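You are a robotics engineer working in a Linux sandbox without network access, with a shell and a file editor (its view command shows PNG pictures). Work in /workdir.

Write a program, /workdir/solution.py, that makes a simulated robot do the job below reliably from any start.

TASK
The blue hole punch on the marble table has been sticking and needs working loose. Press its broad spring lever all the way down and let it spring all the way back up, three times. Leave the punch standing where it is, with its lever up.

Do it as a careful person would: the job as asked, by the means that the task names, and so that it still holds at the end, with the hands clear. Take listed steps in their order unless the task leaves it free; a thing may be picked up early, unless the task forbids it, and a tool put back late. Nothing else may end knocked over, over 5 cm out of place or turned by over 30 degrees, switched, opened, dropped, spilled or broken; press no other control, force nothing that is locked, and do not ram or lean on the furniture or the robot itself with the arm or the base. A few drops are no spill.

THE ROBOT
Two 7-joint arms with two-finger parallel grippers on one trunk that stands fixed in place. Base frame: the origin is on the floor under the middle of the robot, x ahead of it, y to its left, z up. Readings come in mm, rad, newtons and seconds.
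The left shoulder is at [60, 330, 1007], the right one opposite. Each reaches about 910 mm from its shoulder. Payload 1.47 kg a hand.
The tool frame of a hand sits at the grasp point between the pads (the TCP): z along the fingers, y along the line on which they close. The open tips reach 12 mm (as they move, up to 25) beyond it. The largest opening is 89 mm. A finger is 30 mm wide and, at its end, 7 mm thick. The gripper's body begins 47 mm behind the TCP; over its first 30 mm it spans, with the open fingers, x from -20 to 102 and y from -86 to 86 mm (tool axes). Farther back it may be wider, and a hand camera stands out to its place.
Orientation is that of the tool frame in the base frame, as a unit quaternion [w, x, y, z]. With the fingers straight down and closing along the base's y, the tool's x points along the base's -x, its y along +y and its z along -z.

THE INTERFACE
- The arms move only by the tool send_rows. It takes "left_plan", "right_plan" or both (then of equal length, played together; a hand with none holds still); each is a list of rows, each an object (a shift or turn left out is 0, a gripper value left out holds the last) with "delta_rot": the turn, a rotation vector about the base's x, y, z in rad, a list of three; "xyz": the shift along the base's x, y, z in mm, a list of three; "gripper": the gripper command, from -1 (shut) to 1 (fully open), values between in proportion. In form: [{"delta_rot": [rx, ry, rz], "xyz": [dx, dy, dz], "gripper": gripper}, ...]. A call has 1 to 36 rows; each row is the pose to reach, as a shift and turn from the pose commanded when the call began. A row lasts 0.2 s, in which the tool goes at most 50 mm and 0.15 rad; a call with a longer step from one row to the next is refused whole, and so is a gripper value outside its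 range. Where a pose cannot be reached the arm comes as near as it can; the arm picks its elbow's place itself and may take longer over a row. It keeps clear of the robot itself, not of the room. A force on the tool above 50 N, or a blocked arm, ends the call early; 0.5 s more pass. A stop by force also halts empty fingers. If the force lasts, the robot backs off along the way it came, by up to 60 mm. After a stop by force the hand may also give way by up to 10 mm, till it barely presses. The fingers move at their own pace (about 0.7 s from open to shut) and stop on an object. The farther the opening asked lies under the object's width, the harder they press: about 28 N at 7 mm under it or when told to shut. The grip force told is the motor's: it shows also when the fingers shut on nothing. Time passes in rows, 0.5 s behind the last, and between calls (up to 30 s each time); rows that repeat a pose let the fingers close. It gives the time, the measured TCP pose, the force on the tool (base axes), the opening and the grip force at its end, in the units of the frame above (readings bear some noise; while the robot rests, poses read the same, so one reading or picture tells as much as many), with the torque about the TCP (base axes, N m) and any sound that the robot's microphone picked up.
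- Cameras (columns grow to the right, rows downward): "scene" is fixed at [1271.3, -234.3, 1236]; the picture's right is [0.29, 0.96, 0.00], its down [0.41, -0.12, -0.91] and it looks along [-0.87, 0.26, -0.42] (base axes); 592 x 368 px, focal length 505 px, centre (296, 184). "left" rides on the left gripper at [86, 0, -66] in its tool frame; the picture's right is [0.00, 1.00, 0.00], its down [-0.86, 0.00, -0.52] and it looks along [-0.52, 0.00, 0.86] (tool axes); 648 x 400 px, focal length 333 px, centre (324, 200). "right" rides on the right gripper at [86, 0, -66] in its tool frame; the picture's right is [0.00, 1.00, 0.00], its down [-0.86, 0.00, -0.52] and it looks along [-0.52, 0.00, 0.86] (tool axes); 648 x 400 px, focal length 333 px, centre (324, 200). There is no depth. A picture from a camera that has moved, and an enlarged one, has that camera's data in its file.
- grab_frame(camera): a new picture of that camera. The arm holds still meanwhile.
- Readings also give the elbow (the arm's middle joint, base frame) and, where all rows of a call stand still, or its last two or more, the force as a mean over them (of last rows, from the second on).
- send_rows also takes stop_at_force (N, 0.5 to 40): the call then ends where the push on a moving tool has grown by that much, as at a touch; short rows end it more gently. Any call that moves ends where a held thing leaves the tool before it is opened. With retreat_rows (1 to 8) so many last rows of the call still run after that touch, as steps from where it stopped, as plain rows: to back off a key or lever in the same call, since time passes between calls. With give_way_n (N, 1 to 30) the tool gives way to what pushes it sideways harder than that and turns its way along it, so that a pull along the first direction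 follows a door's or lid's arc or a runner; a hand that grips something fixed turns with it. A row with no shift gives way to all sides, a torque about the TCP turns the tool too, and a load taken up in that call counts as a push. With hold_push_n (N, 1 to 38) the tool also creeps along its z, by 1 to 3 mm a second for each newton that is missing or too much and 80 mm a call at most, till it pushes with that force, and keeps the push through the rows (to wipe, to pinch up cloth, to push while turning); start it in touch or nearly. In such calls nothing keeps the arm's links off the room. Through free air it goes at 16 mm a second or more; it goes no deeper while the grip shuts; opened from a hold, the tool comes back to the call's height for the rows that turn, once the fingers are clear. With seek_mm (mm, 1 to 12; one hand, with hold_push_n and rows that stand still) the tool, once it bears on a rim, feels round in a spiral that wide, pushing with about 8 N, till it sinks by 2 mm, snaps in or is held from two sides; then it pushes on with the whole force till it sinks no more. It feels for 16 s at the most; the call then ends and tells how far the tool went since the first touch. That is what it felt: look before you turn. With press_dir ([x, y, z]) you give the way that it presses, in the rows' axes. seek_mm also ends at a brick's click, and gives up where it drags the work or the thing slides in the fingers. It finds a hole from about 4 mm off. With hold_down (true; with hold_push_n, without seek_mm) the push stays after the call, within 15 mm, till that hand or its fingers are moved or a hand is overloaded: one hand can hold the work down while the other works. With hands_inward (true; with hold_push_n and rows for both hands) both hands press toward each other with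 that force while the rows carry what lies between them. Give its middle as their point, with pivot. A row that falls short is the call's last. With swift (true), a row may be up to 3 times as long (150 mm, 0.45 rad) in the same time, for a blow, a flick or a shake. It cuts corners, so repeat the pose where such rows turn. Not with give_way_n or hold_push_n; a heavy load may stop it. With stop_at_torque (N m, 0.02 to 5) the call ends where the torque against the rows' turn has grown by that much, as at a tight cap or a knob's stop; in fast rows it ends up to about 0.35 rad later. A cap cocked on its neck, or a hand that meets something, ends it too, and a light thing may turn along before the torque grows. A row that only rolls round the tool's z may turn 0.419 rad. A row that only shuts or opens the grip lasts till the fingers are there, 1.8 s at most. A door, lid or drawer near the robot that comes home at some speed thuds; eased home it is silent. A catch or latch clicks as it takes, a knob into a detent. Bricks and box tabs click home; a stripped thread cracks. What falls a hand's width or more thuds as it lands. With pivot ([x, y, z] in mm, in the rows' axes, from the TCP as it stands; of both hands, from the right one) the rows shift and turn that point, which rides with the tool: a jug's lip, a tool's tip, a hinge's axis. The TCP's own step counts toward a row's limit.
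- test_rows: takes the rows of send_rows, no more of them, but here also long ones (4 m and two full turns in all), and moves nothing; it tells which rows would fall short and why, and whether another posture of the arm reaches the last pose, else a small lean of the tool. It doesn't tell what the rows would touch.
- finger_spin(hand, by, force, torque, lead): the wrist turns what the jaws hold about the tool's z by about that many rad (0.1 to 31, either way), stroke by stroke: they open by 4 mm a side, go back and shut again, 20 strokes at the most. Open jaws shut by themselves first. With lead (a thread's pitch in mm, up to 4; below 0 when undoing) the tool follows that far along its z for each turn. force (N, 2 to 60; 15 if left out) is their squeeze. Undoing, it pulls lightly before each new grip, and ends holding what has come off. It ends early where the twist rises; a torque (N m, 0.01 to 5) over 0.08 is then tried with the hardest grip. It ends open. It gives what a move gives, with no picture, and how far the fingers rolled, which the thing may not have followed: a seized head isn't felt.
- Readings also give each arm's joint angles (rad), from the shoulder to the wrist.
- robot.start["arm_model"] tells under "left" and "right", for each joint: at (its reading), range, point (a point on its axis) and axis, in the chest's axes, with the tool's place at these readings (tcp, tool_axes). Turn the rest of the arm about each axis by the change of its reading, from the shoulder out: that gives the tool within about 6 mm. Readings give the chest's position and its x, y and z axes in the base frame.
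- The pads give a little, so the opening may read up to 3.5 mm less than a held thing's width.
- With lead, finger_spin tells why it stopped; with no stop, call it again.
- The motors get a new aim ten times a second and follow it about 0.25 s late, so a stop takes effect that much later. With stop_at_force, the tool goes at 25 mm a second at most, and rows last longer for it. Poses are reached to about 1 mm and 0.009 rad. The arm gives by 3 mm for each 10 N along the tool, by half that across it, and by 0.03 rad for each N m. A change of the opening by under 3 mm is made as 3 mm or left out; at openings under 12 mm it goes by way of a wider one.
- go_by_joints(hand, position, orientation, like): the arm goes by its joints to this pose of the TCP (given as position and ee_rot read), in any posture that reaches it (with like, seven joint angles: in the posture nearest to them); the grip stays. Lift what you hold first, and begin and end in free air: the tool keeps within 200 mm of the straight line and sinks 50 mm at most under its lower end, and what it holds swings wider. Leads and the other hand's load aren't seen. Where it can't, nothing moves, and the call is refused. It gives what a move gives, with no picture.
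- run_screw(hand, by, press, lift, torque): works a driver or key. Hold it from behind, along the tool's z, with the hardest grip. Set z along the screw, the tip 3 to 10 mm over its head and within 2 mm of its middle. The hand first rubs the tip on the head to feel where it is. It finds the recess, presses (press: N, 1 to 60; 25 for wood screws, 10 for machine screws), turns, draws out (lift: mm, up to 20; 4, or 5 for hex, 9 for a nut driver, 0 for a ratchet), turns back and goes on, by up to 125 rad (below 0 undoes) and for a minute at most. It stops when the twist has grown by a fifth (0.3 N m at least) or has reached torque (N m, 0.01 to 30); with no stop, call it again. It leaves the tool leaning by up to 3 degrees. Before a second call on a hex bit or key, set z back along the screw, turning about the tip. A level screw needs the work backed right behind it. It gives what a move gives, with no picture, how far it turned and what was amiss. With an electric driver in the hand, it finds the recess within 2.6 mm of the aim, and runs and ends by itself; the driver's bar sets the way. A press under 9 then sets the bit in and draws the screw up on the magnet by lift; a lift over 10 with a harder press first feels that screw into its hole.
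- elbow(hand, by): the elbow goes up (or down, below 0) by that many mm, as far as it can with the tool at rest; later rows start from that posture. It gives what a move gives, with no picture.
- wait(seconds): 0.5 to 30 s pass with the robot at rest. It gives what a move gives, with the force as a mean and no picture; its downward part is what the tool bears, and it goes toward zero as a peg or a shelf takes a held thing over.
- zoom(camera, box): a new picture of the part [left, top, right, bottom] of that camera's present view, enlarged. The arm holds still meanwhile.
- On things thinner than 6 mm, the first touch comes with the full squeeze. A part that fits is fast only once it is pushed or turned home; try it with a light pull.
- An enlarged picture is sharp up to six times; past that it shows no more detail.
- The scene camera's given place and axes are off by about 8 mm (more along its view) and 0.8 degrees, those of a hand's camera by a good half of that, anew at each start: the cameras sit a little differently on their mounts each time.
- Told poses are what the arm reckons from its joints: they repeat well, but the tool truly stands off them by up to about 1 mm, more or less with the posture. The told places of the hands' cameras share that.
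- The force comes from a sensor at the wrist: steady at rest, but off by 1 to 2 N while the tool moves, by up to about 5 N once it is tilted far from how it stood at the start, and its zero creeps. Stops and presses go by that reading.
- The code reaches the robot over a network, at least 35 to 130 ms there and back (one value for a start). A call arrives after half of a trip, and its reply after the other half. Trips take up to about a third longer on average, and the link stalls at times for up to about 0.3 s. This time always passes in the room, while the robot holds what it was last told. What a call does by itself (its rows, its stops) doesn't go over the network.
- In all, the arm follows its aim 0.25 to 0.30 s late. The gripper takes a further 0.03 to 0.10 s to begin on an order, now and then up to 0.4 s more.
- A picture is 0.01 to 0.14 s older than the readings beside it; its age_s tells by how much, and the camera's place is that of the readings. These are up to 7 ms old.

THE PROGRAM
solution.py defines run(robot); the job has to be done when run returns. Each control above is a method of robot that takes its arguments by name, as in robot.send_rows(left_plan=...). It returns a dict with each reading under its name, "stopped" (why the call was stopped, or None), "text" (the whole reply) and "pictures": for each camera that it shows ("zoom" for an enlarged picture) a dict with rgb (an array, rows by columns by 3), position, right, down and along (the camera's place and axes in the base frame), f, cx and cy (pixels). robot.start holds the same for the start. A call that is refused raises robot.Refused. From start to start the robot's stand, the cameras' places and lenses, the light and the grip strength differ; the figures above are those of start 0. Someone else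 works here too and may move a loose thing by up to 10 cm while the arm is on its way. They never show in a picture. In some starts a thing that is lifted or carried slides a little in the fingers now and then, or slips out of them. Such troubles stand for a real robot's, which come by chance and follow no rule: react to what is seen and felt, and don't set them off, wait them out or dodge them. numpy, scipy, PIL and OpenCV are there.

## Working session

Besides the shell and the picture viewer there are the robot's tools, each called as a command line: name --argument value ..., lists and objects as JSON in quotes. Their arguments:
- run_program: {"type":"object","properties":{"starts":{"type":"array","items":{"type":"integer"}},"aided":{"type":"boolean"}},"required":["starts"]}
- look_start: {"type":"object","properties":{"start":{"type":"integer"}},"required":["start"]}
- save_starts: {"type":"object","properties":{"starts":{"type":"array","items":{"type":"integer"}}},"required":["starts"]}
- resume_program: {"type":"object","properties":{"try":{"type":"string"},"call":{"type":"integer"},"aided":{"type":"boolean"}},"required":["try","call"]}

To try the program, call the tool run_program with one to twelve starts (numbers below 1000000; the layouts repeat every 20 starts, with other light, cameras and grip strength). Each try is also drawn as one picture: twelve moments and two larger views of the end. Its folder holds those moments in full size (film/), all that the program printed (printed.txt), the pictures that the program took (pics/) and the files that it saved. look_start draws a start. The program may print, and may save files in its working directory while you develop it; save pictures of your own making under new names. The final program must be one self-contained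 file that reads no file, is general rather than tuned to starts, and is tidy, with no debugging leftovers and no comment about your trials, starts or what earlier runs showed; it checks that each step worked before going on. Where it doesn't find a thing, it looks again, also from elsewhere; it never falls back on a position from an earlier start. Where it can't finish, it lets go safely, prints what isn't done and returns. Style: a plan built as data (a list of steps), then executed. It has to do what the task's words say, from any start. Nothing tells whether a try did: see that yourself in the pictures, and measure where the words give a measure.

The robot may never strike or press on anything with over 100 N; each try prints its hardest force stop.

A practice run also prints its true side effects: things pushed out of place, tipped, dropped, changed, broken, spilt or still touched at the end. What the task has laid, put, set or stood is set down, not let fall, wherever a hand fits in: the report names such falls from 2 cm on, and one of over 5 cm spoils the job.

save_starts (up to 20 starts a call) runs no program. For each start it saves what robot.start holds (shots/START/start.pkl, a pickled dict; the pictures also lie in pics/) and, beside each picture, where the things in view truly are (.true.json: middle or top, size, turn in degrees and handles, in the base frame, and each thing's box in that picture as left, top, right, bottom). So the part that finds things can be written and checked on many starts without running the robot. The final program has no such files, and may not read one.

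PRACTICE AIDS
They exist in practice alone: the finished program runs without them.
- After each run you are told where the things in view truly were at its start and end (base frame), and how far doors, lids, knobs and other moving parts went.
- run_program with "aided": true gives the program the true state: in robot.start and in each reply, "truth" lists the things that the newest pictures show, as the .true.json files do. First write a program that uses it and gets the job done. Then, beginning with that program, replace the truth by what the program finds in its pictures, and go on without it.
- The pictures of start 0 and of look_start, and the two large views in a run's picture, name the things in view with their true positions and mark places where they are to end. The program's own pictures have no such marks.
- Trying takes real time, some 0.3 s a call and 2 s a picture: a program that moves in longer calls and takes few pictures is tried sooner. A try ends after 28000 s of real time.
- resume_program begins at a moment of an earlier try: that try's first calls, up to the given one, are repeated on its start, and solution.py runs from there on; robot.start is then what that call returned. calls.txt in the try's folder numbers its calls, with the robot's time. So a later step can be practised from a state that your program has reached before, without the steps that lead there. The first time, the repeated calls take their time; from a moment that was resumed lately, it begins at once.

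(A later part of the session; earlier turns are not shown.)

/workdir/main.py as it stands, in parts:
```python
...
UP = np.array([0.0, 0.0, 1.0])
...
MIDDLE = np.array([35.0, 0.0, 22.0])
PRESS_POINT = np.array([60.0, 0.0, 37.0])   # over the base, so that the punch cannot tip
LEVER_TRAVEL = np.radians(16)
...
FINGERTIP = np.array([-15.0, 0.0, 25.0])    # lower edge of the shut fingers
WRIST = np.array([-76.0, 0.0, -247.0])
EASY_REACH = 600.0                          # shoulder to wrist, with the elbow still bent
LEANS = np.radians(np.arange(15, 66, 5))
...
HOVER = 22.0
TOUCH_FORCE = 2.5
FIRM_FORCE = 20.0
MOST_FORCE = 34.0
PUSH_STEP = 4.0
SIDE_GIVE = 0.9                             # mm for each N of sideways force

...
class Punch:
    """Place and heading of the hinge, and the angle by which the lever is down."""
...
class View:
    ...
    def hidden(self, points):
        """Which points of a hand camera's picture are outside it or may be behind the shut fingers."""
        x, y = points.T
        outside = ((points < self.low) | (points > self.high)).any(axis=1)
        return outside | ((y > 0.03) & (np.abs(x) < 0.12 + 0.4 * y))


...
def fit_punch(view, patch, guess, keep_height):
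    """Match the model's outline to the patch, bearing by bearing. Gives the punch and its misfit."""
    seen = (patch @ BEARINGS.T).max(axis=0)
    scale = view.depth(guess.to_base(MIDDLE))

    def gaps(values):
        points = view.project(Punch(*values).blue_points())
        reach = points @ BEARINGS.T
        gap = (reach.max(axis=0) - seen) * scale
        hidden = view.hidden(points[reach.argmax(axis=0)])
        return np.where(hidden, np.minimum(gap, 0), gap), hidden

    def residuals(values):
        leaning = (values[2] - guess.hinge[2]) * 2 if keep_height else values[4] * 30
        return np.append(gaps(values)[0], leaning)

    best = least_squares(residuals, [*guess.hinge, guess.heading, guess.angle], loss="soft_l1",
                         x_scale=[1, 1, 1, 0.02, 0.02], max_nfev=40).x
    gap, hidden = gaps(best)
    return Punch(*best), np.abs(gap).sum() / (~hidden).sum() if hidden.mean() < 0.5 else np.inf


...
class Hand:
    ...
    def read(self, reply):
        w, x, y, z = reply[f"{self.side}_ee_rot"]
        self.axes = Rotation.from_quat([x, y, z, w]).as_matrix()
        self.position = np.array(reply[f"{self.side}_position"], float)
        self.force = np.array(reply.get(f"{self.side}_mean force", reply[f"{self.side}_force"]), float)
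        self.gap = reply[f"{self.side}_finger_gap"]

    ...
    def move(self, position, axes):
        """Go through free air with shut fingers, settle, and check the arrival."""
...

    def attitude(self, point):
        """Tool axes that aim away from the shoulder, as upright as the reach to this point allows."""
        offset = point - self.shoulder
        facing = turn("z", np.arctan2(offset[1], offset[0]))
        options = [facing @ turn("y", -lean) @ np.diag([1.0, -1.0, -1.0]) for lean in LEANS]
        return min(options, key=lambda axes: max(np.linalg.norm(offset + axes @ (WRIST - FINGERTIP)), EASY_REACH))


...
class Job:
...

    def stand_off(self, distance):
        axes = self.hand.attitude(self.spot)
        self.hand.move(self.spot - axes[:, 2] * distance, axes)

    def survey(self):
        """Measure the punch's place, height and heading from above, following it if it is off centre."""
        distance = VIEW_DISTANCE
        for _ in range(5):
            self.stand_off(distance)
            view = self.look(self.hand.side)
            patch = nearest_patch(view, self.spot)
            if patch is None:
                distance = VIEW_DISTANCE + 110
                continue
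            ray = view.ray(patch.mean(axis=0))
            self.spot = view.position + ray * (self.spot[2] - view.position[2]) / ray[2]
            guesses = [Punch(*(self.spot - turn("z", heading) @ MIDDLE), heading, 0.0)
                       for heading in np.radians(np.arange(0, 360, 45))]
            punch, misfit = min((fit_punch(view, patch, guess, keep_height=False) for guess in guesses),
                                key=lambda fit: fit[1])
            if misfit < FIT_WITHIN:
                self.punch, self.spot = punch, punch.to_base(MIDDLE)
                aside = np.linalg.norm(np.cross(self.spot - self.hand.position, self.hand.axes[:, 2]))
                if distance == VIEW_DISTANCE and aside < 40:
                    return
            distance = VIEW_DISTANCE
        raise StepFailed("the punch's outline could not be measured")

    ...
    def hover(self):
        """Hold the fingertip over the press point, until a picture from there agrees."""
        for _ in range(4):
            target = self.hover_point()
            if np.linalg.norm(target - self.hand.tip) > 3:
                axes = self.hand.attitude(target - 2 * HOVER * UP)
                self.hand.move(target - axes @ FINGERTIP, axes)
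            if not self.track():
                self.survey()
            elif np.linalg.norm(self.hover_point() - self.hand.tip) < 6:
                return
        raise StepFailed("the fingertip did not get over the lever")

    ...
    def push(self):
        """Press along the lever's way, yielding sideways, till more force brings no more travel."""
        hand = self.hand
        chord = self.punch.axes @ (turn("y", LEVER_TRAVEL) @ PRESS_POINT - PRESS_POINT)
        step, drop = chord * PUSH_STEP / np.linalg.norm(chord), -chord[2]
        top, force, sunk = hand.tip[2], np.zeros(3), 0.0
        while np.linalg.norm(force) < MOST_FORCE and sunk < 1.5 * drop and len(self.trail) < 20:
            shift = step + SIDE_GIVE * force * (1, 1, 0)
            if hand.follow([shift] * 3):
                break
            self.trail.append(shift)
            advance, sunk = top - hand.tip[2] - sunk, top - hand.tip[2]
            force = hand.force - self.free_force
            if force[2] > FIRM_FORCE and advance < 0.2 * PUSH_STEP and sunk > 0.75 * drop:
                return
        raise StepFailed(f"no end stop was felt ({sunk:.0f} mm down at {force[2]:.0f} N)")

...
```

run_program --starts '[0,1,2]' --aided true

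```text
start 0: the program ran to its end; ended at 87 s after 59 calls; force stops 0; side effects: none; picture: runs/005_start0/film.png
truly, at the start (base frame, mm): hole punch lever middle [850.0, 0.0, 818.0], turned to -0.0 degrees (shut 0.0, open 16.0)
truly, at the end (base frame, mm): hole punch lever middle [849.0, 0.0, 818.0], turned to -0.0 degrees (shut 0.0, open 16.0); hole punch middle [859.0, 0.0, 779.0], turned -90.0 degrees; spare paper stack middle [1130.0, 10.0, 766.0], turned -86.0 degrees
truly, parts that move: hole punch lever turns from 0 (shut) to 16 (open) degrees: -0 at the start, -0 to 16 on the way, -0 at the end
d in row 13 (left hand): the force on the tool changed [] [(-0.0, [888.0, 0.0, 794.0])]
  fit True [883.5   3.7 795. ] head 180.0 ang -0.03 misfit 0.16
push
  t65.3 left tip [825.    3.8 829.8] F [1.8 1.  3. ] lean 45 q [ 0.6  1.  -0.2  1.2  0.6  0.2 -0.4]  [] [(0.9, [888.0, 0.0, 794.0])]
  t66.6 left tip [824.3   3.7 827.9] F [0.6 1.  4.6] lean 45 q [ 0.6  1.  -0.2  1.2  0.6  0.2 -0.4]  [] [(2.5, [888.0, 0.0, 794.0])]
  t67.9 left tip [823.1   3.6 825.6] F [0.7 0.8 5.6] lean 46 q [ 0.6  1.  -0.2  1.2  0.6  0.2 -0.4]  [] [(4.4, [888.0, 0.0, 794.0])]
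  t69.2 left tip [822.1   3.8 823.2] F [2.1 0.3 6.2] lean 46 q [ 0.6  1.  -0.2  1.2  0.6  0.2 -0.4]  [] [(6.4, [888.0, 0.0, 794.0])]
  t70.5 left tip [821.3   3.4 821.4] F [-0.8  1.4  8.5] lean 46 q [ 0.6  1.  -0.2  1.2  0.6  0.1 -0.4]  [] [(7.9, [888.0, 0.0, 794.0])]
  t71.8 left tip [820.    3.6 818.5] F [ 3.9 -0.2  8.2] lean 46 q [ 0.6  1.  -0.2  1.2  0.6  0.1 -0.4]  [] [(10.4, [888.0, 0.0, 794.0])]
  t73.1 left tip [819.4   3.6 816.8] F [-1.3  2.  10.7] lean 46 q [ 0.6  1.  -0.2  1.2  0.6  0.1 -0.4]  [] [(11.6, [888.0, 0.0, 794.0])]
  t74.4 left tip [818.5   3.8 813.9] F [ 3.9 -0.5 10.5] lean 46 q [ 0.6  1.  -0.2  1.2  0.6  0.1 -0.4]  [] [(14.1, [888.0, 0.0, 794.0])]
  t75.7 left tip [818.    3.6 811.9] F [-0.6  1.2 12.6] lean 46 q [ 0.6  1.  -0.2  1.2  0.6  0.1 -0.4]  ['heard: thud'] [(15.6, [888.0, 0.0, 794.0])]
  t77.0 left tip [817.9   3.7 811.3] F [ 2.7  0.1 14. ] lean 47 q [ 0.6  1.  -0.2  1.2  0.6  0.1 -0.5]  [] [(16.0, [888.0, 0.0, 794.0])]
  t78.3 left tip [817.8   3.6 811.4] F [ 1.2  0.9 17.1] lean 47 q [ 0.6  1.  -0.2  1.2  0.6  0.1 -0.5]  [] [(16.0, [888.0, 0.0, 794.0])]
  t79.6 left tip [817.8   3.7 811.3] F [ 1.1  1.  20.4] lean 47 q [ 0.6  1.  -0.2  1.2  0.6  0.1 -0.5]  [] [(16.0, [888.0, 0.0, 794.0])]
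release
  t83.5 left tip [825.6   3.4 851.9] F [0.7 0.6 0.1] lean 45 q [ 0.6  1.  -0.3  1.2  0.6  0.2 -0.4]  [] [(-0.0, [888.0, 0.0, 794.0])]
hover
  t84.8 left tip [823.5   4.1 853.7] F [0.9 0.7 0.1] lean 45 q [ 0.6  1.  -0.3  1.2  0.6  0.2 -0.4]  [] [(-0.0, [888.0, 0.0, 794.0])]
  fit True [883.4   4.  794.8] head 180.1 ang 0.04 misfit 0.19
confirm_up
survey
  t86.9 left tip [725.5  54.6 876.7] F [0.2 0.6 0.8] lean 60 q [ 0.1  0.7  0.5  2.   0.4 -0.6 -0.6]  [] [(-0.0, [888.0, 0.0, 794.0])]
  fit False [886.2   2.7 790.6] head 180.5 ang 0.13 misfit 0.43
  fit False [886.2   2.7 790.6] head 180.5 ang 0.13 misfit 0.43
  cpu 0.1480593669999999
confirm_up
Done: the lever went down and up 3 times.

start 1: the program ran to its end; ended at 71 s after 53 calls; force stops 0; side effects: none; picture: runs/005_start1/film.png
truly, at the start (base frame, mm): hole punch lever middle [750.0, 0.0, 818.0], turned to -0.0 degrees (shut 0.0, open 16.0)
truly, at the end (base frame, mm): hole punch lever middle [749.0, 0.0, 818.0], turned to -0.0 degrees (shut 0.0, open 16.0); hole punch middle [760.0, 0.0, 779.0], turned -90.0 degrees; spare paper stack middle [1030.0, 10.0, 766.0], turned -86.0 degrees
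truly, parts that move: hole punch lever turns from 0 (shut) to 16 (open) degrees: -0 at the start, -0 to 16 on the way, -0 at the end
0.8] lean 20 q [ 0.7  0.9 -0.5  1.2  0.5  0.8 -0.2] stopped in row 14 (right hand): the force on the tool change [] [(-0.0, [789.0, 0.0, 794.0])]
  fit True [791.3  -1.7 792.7] head 180.3 ang 0.41 misfit 0.29
push
  t54.0 right tip [731.2  -1.7 829.1] F [ 1.8 -0.1  3. ] lean 20 q [ 0.8  0.9 -0.5  1.2  0.5  0.8 -0.2]  [] [(1.5, [789.0, 0.0, 794.0])]
  t55.1 right tip [730.2  -1.7 827.6] F [-0.4 -1.   5.3] lean 20 q [ 0.8  0.9 -0.5  1.2  0.5  0.8 -0.2]  [] [(3.1, [789.0, 0.0, 794.0])]
  t56.3 right tip [729.2  -1.5 825. ] F [0.7 0.  6.1] lean 20 q [ 0.8  0.9 -0.5  1.2  0.5  0.8 -0.3]  [] [(5.2, [789.0, 0.0, 794.0])]
  t57.5 right tip [728.3  -1.6 823.2] F [ 0.3 -0.2  7.6] lean 20 q [ 0.8  0.9 -0.5  1.2  0.5  0.8 -0.3]  [] [(7.0, [789.0, 0.0, 794.0])]
  t58.7 right tip [727.   -1.5 820.8] F [ 1.  -0.   8.6] lean 20 q [ 0.8  0.9 -0.5  1.2  0.5  0.8 -0.3]  [] [(9.3, [789.0, 0.0, 794.0])]
  t59.8 right tip [726.2  -1.7 818.4] F [ 0.4 -0.2 10. ] lean 21 q [ 0.8  0.9 -0.5  1.2  0.5  0.7 -0.3]  [] [(11.3, [789.0, 0.0, 794.0])]
  t61.0 right tip [725.5  -1.6 816.4] F [ 0.2 -0.6 11.2] lean 21 q [ 0.8  0.9 -0.5  1.2  0.5  0.7 -0.3]  [] [(13.0, [789.0, 0.0, 794.0])]
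  t62.2 right tip [724.5  -1.7 813.9] F [ 1.3 -0.1 12.3] lean 21 q [ 0.8  0.9 -0.5  1.2  0.5  0.7 -0.3]  ['heard: thud'] [(15.4, [789.0, 0.0, 794.0])]
  t63.4 right tip [724.4  -1.7 813.1] F [ 0.7 -0.7 15.4] lean 21 q [ 0.8  0.9 -0.5  1.2  0.5  0.7 -0.3]  [] [(16.0, [789.0, 0.0, 794.0])]
  t64.5 right tip [724.4  -1.7 813. ] F [ 0.9 -1.  18.8] lean 21 q [ 0.8  0.9 -0.5  1.3  0.5  0.7 -0.3]  [] [(16.0, [789.0, 0.0, 794.0])]
  t65.7 right tip [724.4  -1.7 813. ] F [ 1.1 -0.4 22.4] lean 21 q [ 0.8  0.9 -0.5  1.3  0.5  0.7 -0.3]  [] [(16.0, [789.0, 0.0, 794.0])]
release
  t69.3 right tip [731.9  -2.5 852.5] F [ 0.1 -0.1 -0.1] lean 20 q [ 0.7  0.9 -0.5  1.1  0.5  0.8 -0.2]  [] [(-0.0, [789.0, 0.0, 794.0])]
hover
  fit True [791.3  -1.6 792.5] head 180.3 ang 0.78 misfit 0.30
confirm_up
survey
  t71.2 right tip [678.7 -37.7 932. ] F [-0.1 -0.2  0.1] lean 30 q [ 1.   0.5 -0.6  1.7  0.5  0.5 -0.3]  [] [(-0.0, [789.0, 0.0, 794.0])]
  fit False [734.8  -1.7 826.6] head 0.7 ang 53.81 misfit 1.04
  fit False [792.3  -1.1 792. ] head 180.4 ang -0.05 misfit 0.22
  fit False [792.3  -1.1 792. ] head 180.4 ang -0.05 misfit 0.22
  fit False [792.3  -1.1 792. ] head 180.4 ang -0.05 misfit 0.22
  fit False [734.8  -1.7 826.6] head 0.7 ang 53.81 misfit 1.04
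  cpu 0.145442375
confirm_up
Done: the lever went down and up 3 times.

start 2: the program ran to its end; ended at 81 s after 57 calls; force stops 0; side effects: none; picture: runs/005_start2/film.png
truly, at the start (base frame, mm): hole punch lever middle [800.0, 0.0, 818.0], turned to -0.0 degrees (shut 0.0, open 16.0)
truly, at the end (base frame, mm): hole punch lever middle [799.0, 0.0, 818.0], turned to -0.0 degrees (shut 0.0, open 16.0); hole punch middle [809.0, 0.0, 779.0], turned -90.0 degrees; spare paper stack middle [1080.0, 10.0, 766.0], turned -86.0 degrees
truly, parts that move: hole punch lever turns from 0 (shut) to 16 (open) degrees: -0 at the start, -0 to 16 on the way, -0 at the end
.8] lean 35 q [ 0.5  0.9 -0.1  1.3  0.2  0.4 -0.1] stopped in row 14 (left hand): the force on the tool changed [] [(-0.0, [838.0, 0.0, 794.0])]
  fit True [837.   -0.9 795.4] head 180.0 ang 0.23 misfit 0.23
push
  t61.8 left tip [777.6  -1.3 829. ] F [ 1.5 -0.2  3. ] lean 35 q [ 0.5  0.9 -0.1  1.3  0.2  0.3 -0.1]  [] [(1.4, [838.0, 0.0, 794.0])]
  t63.0 left tip [777.1  -1.4 827.1] F [-0.8  1.6  5. ] lean 35 q [ 0.5  0.9 -0.1  1.3  0.2  0.3 -0.1]  [] [(2.8, [838.0, 0.0, 794.0])]
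  t64.3 left tip [775.7  -1.4 824.5] F [1.9 0.2 5.2] lean 36 q [ 0.5  0.9 -0.1  1.3  0.2  0.3 -0.1]  [] [(5.2, [838.0, 0.0, 794.0])]
  t65.5 left tip [774.9  -1.3 822.7] F [-0.5  0.9  7.7] lean 36 q [ 0.5  0.9 -0.1  1.3  0.2  0.3 -0.1]  [] [(6.7, [838.0, 0.0, 794.0])]
  t66.7 left tip [773.5  -1.3 820. ] F [ 3.1 -0.3  7.5] lean 36 q [ 0.5  0.9 -0.1  1.3  0.2  0.3 -0.1]  [] [(9.3, [838.0, 0.0, 794.0])]
  t68.0 left tip [772.9  -1.3 818.3] F [-1.1  1.5 10.1] lean 36 q [ 0.5  0.9 -0.1  1.3  0.2  0.3 -0.1]  [] [(10.5, [838.0, 0.0, 794.0])]
  t69.2 left tip [772.2  -1.6 815.9] F [ 1.4 -0.1 10.6] lean 36 q [ 0.5  0.9 -0.1  1.4  0.2  0.3 -0.1]  [] [(12.8, [838.0, 0.0, 794.0])]
  t70.5 left tip [771.4  -1.3 813.7] F [ 1.1  1.1 11.8] lean 36 q [ 0.5  0.9 -0.1  1.4  0.2  0.3 -0.1]  [] [(14.6, [838.0, 0.0, 794.0])]
  t71.7 left tip [771.   -1.5 812.1] F [ 1.2  0.2 13.7] lean 36 q [ 0.5  0.9 -0.1  1.4  0.2  0.3 -0.1]  ['heard: thud'] [(16.0, [838.0, 0.0, 794.0])]
  t73.0 left tip [770.9  -1.6 812.1] F [ 1.   0.5 16.9] lean 37 q [ 0.5  0.9 -0.1  1.4  0.2  0.2 -0.1]  [] [(16.0, [838.0, 0.0, 794.0])]
  t74.2 left tip [771.   -1.6 812. ] F [-1.   1.4 20.2] lean 37 q [ 0.5  0.9 -0.1  1.4  0.2  0.2 -0.1]  [] [(16.0, [838.0, 0.0, 794.0])]
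release
  t77.8 left tip [778.6  -1.  851.8] F [0.6 0.2 0.1] lean 35 q [ 0.5  0.9 -0.1  1.3  0.2  0.4 -0.1]  [] [(-0.0, [838.0, 0.0, 794.0])]
hover
  t79.2 left tip [777.2  -0.8 854.6] F [ 0.1  0.4 -0.2] lean 35 q [ 0.5  0.8 -0.1  1.3  0.2  0.4 -0.1]  [] [(-0.0, [838.0, 0.0, 794.0])]
  fit True [837.5  -0.8 795.4] head 180.1 ang 0.53 misfit 0.26
confirm_up
survey
  t81.2 left tip [706.5  42.  918.8] F [-0.1  0.6  0.2] lean 40 q [ 0.5  0.5 -0.1  1.8  0.2  0.2 -0.1]  [] [(-0.0, [838.0, 0.0, 794.0])]
  fit False [781.6  -1.  831.4] head 358.9 ang 55.80 misfit 1.11
  fit False [780.1  -1.8 826.4] head 0.6 ang 52.40 misfit 1.14
  fit False [837.9  -1.4 793.9] head 179.9 ang -0.53 misfit 0.25
  cpu 0.13714036299999988
confirm_up
Done: the lever went down and up 3 times.
```

```bash
cd /workdir; cut -c1-200 runs/005_start0/printed.txt | head -62; echo; grep -c "16.0, " runs/005_start*/printed.txt
```

```text
find
  spot [835.    0.1 808.7]
reach_out
  t4.0 left tip [ 411.3  277.6 1020.6] F [-0.1  0.1 -0.1] lean 0 q [ 0.3 -0.4 -0.1  2.2 -0.1  1.3 -1.3]  [] [(-0.0, [889.0, 0.0, 794.0])]
survey
  t7.5 left tip [723.5  47.7 890.4] F [1.5 0.7 0.3] lean 50 q [ 0.4  0.6  0.1  1.8  0.8 -0.2 -0.7]  [] [(-0.0, [889.0, 0.0, 794.0])]
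  fit False [885.2   3.6 794.2] head 180.0 ang -0.36 misfit 0.38
  fit False [885.2   3.6 794.2] head 180.0 ang -0.36 misfit 0.38
  cpu 0.19426427299999993
hover
  t9.8 left tip [825.9   3.5 853.4] F [1.6 0.6 0.1] lean 45 q [ 0.6  1.  -0.3  1.2  0.6  0.2 -0.4]  [] [(-0.0, [889.0, 0.0, 794.0])]
  fit True [884.1   4.  794.4] head 180.0 ang -0.21 misfit 0.20
touch
  t14.7 left tip [826.1   3.3 831. ] F [1.6 1.  1.1] lean 45 q [ 0.6  1.  -0.3  1.2  0.6  0.2 -0.4] stopped in row 15 (left hand): the force on the tool changed [] [(-0.0, [889.0, 0.0, 794.0])]
  fit True [883.9   3.6 794.9] head 180.0 ang -0.27 misfit 0.17
push
  t16.2 left tip [824.9   3.  829.3] F [2.3 0.3 3. ] lean 45 q [ 0.6  1.  -0.3  1.2  0.6  0.2 -0.4]  [] [(1.3, [889.0, 0.0, 794.0])]
  t17.5 left tip [824.5   3.1 827.6] F [-0.1  1.6  5.2] lean 45 q [ 0.6  1.  -0.3  1.2  0.6  0.2 -0.4]  [] [(2.8, [889.0, 0.0, 794.0])]
  t18.8 left tip [823.2   2.8 824.6] F [ 2.9 -0.1  5.2] lean 46 q [ 0.6  1.  -0.2  1.2  0.6  0.2 -0.4]  [] [(5.2, [889.0, 0.0, 794.0])]
  t20.1 left tip [822.7   3.  823.4] F [-0.9  1.4  7.6] lean 45 q [ 0.6  1.  -0.2  1.2  0.6  0.2 -0.4]  [] [(6.3, [889.0, 0.0, 794.0])]
  t21.4 left tip [821.6   3.1 820.5] F [3.2 0.1 7.3] lean 46 q [ 0.6  1.  -0.2  1.2  0.7  0.2 -0.5]  [] [(8.6, [889.0, 0.0, 794.0])]
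  t22.8 left tip [820.7   2.8 818.7] F [-1.   2.3  9.9] lean 46 q [ 0.6  1.  -0.2  1.2  0.6  0.2 -0.5]  [] [(10.2, [889.0, 0.0, 794.0])]
  t24.2 left tip [819.7   2.7 816. ] F [ 3.5 -0.1  9.6] lean 46 q [ 0.6  1.  -0.2  1.2  0.7  0.1 -0.5]  [] [(12.4, [889.0, 0.0, 794.0])]
  t25.5 left tip [819.3   3.  813.6] F [-0.8  1.9 11.8] lean 46 q [ 0.6  1.  -0.2  1.2  0.7  0.1 -0.5]  [] [(14.3, [889.0, 0.0, 794.0])]
  t26.8 left tip [818.6   3.  811.5] F [ 4.5 -0.4 11.7] lean 46 q [ 0.6  1.  -0.2  1.2  0.7  0.1 -0.5]  ['heard: thud'] [(16.0, [889.0, 0.0, 794.0])]
  t28.1 left tip [818.6   3.  811.5] F [-4.3  3.5 16.9] lean 46 q [ 0.6  1.  -0.2  1.2  0.7  0.1 -0.5]  [] [(16.0, [889.0, 0.0, 794.0])]
  t29.4 left tip [816.    3.1 811.6] F [ 5.7 -0.9 16.5] lean 47 q [ 0.6  1.  -0.2  1.2  0.7  0.1 -0.5]  [] [(16.0, [887.0, 0.0, 797.0])]
  t30.7 left tip [818.7   3.  811.4] F [ 1.6  1.5 20.5] lean 47 q [ 0.6  1.  -0.2  1.2  0.7  0.1 -0.5]  [] [(16.0, [889.0, 0.0, 794.0])]
release
  t34.6 left tip [825.6   3.2 852.1] F [ 0.7  0.7 -0.2] lean 45 q [ 0.6  1.  -0.3  1.2  0.6  0.2 -0.4]  [] [(-0.0, [889.0, 0.0, 794.0])]
hover
  fit True [883.7   3.9 794.8] head 180.0 ang -0.05 misfit 0.16
confirm_up
touch
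  t39.4 left tip [826.    3.6 830.9] F [1.5 0.6 0.9] lean 45 q [ 0.6  1.  -0.3  1.2  0.6  0.2 -0.4] stopped in row 14 (left hand): the force on the tool changed [] [(-0.0, [889.0, 0.0, 794.0])]
  fit True [883.7   3.6 795. ] head 179.8 ang -0.23 misfit 0.17
push
  t40.9 left tip [824.7   3.8 829.6] F [2.3 1.  2.7] lean 45 q [ 0.6  1.  -0.2  1.2  0.6  0.2 -0.4]  [] [(1.4, [889.0, 0.0, 794.0])]
  t42.2 left tip [824.    3.6 827.6] F [-0.1  1.2  5. ] lean 45 q [ 0.6  1.  -0.2  1.2  0.6  0.2 -0.4]  [] [(2.7, [889.0, 0.0, 794.0])]
  t43.5 left tip [822.8   3.6 825.1] F [1.8 0.7 5.5] lean 45 q [ 0.6  1.  -0.2  1.2  0.6  0.2 -0.4]  [] [(5.0, [889.0, 0.0, 794.0])]
  t44.8 left tip [821.8   3.7 823.1] F [0.7 1.2 7. ] lean 46 q [ 0.6  1.  -0.2  1.2  0.6  0.2 -0.4]  [] [(6.6, [889.0, 0.0, 794.0])]
  t46.1 left tip [820.8   3.6 820.5] F [0.1 1.  8.2] lean 46 q [ 0.6  1.  -0.2  1.2  0.6  0.1 -0.4]  [] [(8.6, [889.0, 0.0, 794.0])]
  t47.4 left tip [819.9   3.5 818.2] F [ 4.  -0.2  8. ] lean 46 q [ 0.6  1.  -0.2  1.2  0.6  0.1 -0.4]  [] [(10.6, [889.0, 0.0, 794.0])]
  t48.8 left tip [819.4   3.4 816.3] F [-3.2  2.7 11.3] lean 46 q [ 0.6  1.  -0.2  1.2  0.6  0.1 -0.4]  [] [(12.1, [889.0, 0.0, 794.0])]
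  t50.1 left tip [817.2   4.  813.6] F [ 5.2 -0.7  9.9] lean 46 q [ 0.6  1.  -0.2  1.2  0.6  0.1 -0.5]  [] [(14.4, [889.0, 0.0, 794.0])]
  t51.4 left tip [816.8   3.9 811.3] F [-4.7  3.2 13.9] lean 46 q [ 0.6  1.  -0.2  1.2  0.6  0.1 -0.5]  ['heard: thud'] [(16.0, [889.0, 0.0, 794.0])]
  t52.7 left tip [814.4   4.1 811.5] F [ 5.3 -1.4 14.5] lean 47 q [ 0.6  1.  -0.2  1.3  0.6  0.1 -0.5]  [] [(16.0, [887.0, 0.0, 797.0])]
  t54.0 left tip [816.7   4.  811.3] F [ 0.8  1.7 18.1] lean 47 q [ 0.6  1.  -0.2  1.2  0.6  0.1 -0.5]  [] [(16.0, [888.0, 0.0, 794.0])]
  t55.3 left tip [816.8   3.9 811.3] F [ 1.4  1.3 20.6] lean 47 q [ 0.6  1.  -0.2  1.2  0.6  0.1 -0.5]  [] [(16.0, [888.0, 0.0, 794.0])]
release
  t59.2 left tip [825.3   4.1 852.2] F [0.8 0.6 0. ] lean 45 q [ 0.6  1.  -0.3  1.2  0.6  0.2 -0.4]  [] [(-0.0, [888.0, 0.0, 794.0])]
hover
  fit True [883.5   4.2 794.8] head 180.1 ang 0.04 misfit 0.20
confirm_up
touch
  t63.8 left tip [826.2   3.4 830.7] F [1.2 0.6 0.9] lean 45 q [ 0.6  1.  -0.2  1.2  0.6  0.2 -0.4] stopped in row 13 (left hand): the force on the tool changed [] [(-0.0, [888.0, 0.0, 794.0])]
  fit True [883.5   3.7 795. ] head 180.0 ang -0.03 misfit 0.16
push
  t65.3 left tip [825.    3.8 829.8] F [1.8 1.  3. ] lean 45 q [ 0.6  1.  -0.2  1.2  0.6  0.2 -0.4]  [] [(0.9, [888.0, 0.0, 794.0])]
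  t66.6 left tip [824.3   3.7 827.9] F [0.6 1.  4.6] lean 45 q [ 0.6  1.  -0.2  1.2  0.6  0.2 -0.4]  [] [(2.5, [888.0, 0.0, 794.0])]
  t67.9 left tip [823.1   3.6 825.6] F [0.7 0.8 5.6] lean 46 q [ 0.6  1.  -0.2  1.2  0.6  0.2 -0.4]  [] [(4.4, [888.0, 0.0, 794.0])]
  t69.2 left tip [822.1   3.8 823.2] F [2.1 0.3 6.2] lean 46 q [ 0.6  1.  -0.2  1.2  0.6  0.2 -0.4]  [] [(6.4, [888.0, 0.0, 794.0])]

runs/005_start0/printed.txt:11
runs/005_start1/printed.txt:7
runs/005_start2/printed.txt:10
```

View /workdir/runs/005_start0/film.png

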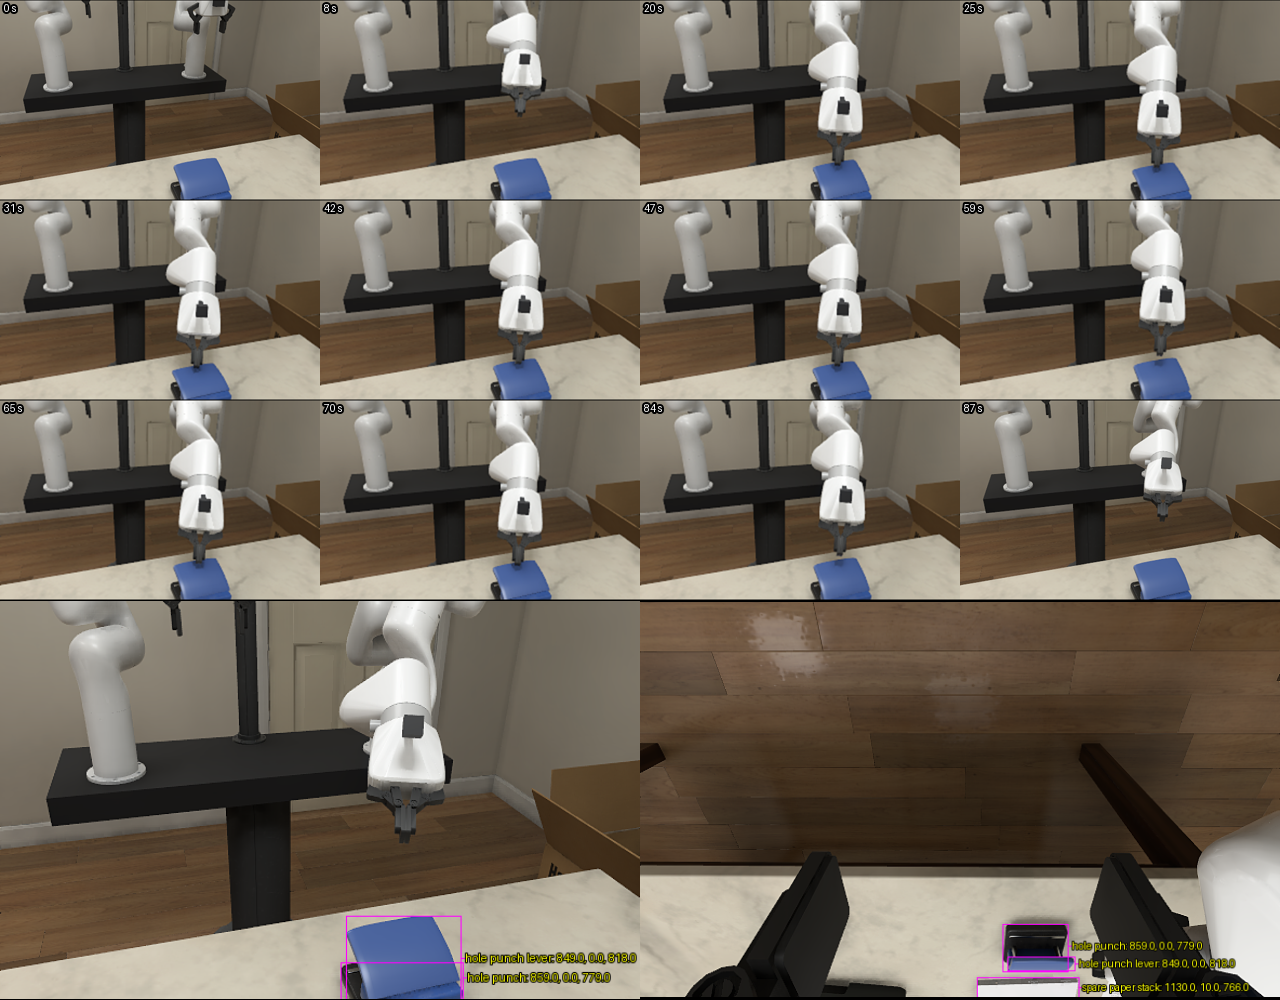

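```bash
cd /workdir; python3 - <<'E'
s=open('main.py').read()
def rep(a,b):
    global s
    assert s.count(a)==1,a
    s=s.replace(a,b)
rep("PRESS_POINT = np.array([60.0, 0.0, 37.0])   # over the base, so that the punch cannot tip","PRESS_POINT = np.array([54.0, 0.0, 35.0])   # well over the base, so that the punch does not rock")
rep("EASY_REACH = 600.0 ","EASY_REACH = 618.0 ")
rep("FIRM_FORCE = 20.0","FIRM_FORCE = 21.0")
rep("SIDE_GIVE = 0.9                             # mm for each N of sideways force","SIDE_GIVE = 0.35                            # mm for each N of sideways force\nSLANT = 0.15                                # share of the push that aims at the base's middle")
rep("""    def attitude(self, point):
        \"\"\"Tool axes that aim away from the shoulder, as upright as the reach to this point allows.\"\"\"
""","""    def pose_for(self, point, in_tool):
        \"\"\"The pose that brings a point of the tool frame there, as upright as the reach allows.\"\"\"
""")
rep("""        return min(options, key=lambda axes: max(np.linalg.norm(offset + axes @ (WRIST - FINGERTIP)), EASY_REACH))
""","""        axes = min(options, key=lambda axes: max(np.linalg.norm(offset + axes @ (WRIST - in_tool)), EASY_REACH))
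        return point - axes @ in_tool, axes
""")
rep("""    def stand_off(self, distance):
        axes = self.hand.attitude(self.spot)
        self.hand.move(self.spot - axes[:, 2] * distance, axes)

""","")
rep("            self.stand_off(distance)\n","            self.hand.move(*self.hand.pose_for(self.spot, np.array([0.0, 0.0, distance])))\n")
rep("""                axes = self.hand.attitude(target - 2 * HOVER * UP)
                self.hand.move(target - axes @ FINGERTIP, axes)
""","""                self.hand.move(*self.hand.pose_for(target, FINGERTIP))
""")
rep("""    return Punch(*best), np.abs(gap).sum() / (~hidden).sum() if hidden.mean() < 0.5 else np.inf
""","""    believable = hidden.mean() < 0.5 and -0.1 < best[4] < LEVER_TRAVEL + 0.1
    return Punch(*best), np.abs(gap).sum() / (~hidden).sum() if believable else np.inf
""")
rep("""            shift = step + SIDE_GIVE * force * (1, 1, 0)
""","""            shift = step + SIDE_GIVE * (force * (1, 1, 0) - SLANT * force[2] * self.punch.axes[:, 0])
""")
open('main.py','w').write(s)
E
cat main.py dbg.py > solution.py
cat > summ.py <<'E'
import sys,re,glob
for d in sys.argv[1:]:
    L=open(d+'/printed.txt').read().split('\n')
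    ang=[];piv=set();F=[];mode='';side=[];fits=[];msgs=[];fz=[];lean=set();hand=set()
    for l in L:
        if not l.startswith(' '):
            if ':' in l: msgs.append(l)
            mode=l
        m=re.search(r'\[\((-?[\d.]+), (\[.*?\])\)\]',l)
        if m: ang.append(float(m[1]));piv.add(m[2])
        m=re.search(r'(left|right) tip .* F \[(.*?)\] lean (\d+)',l)
        if m:
            f=list(map(float,m[2].split()));hand.add(m[1])
            if mode=='push': F.append(f);lean.add(m[3])
        m=re.search(r'fit (True|False) \[(.*?)\] head (\S+) ang (\S+) misfit (\S+)',l)
        if m: fits.append((m[1],list(map(float,m[2].split())),float(m[3]),float(m[4]),float(m[5])))
    n=0;up=True
    for a in ang:
        if up and a>=15.95:n+=1;up=False
        if a<=0.05:up=True
    print(d,hand,'lean',min(lean,default=0),'full presses',n,'up' if up else 'DOWN','pivots',sorted(piv))
    if F: print('    Fx %.1f..%.1f Fz max %.1f'%(min(f[0] for f in F),max(f[0] for f in F),max(f[2] for f in F)),'fit0',fits[0][1:],'ang %.1f..%.1f'%(min(f[3] for f in fits),max(f[3] for f in fits)),'misfit max',max(f[4] for f in fits),'surveys',L.count('survey'))
    print('   ',msgs)
E
```

```text
(no output)
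```

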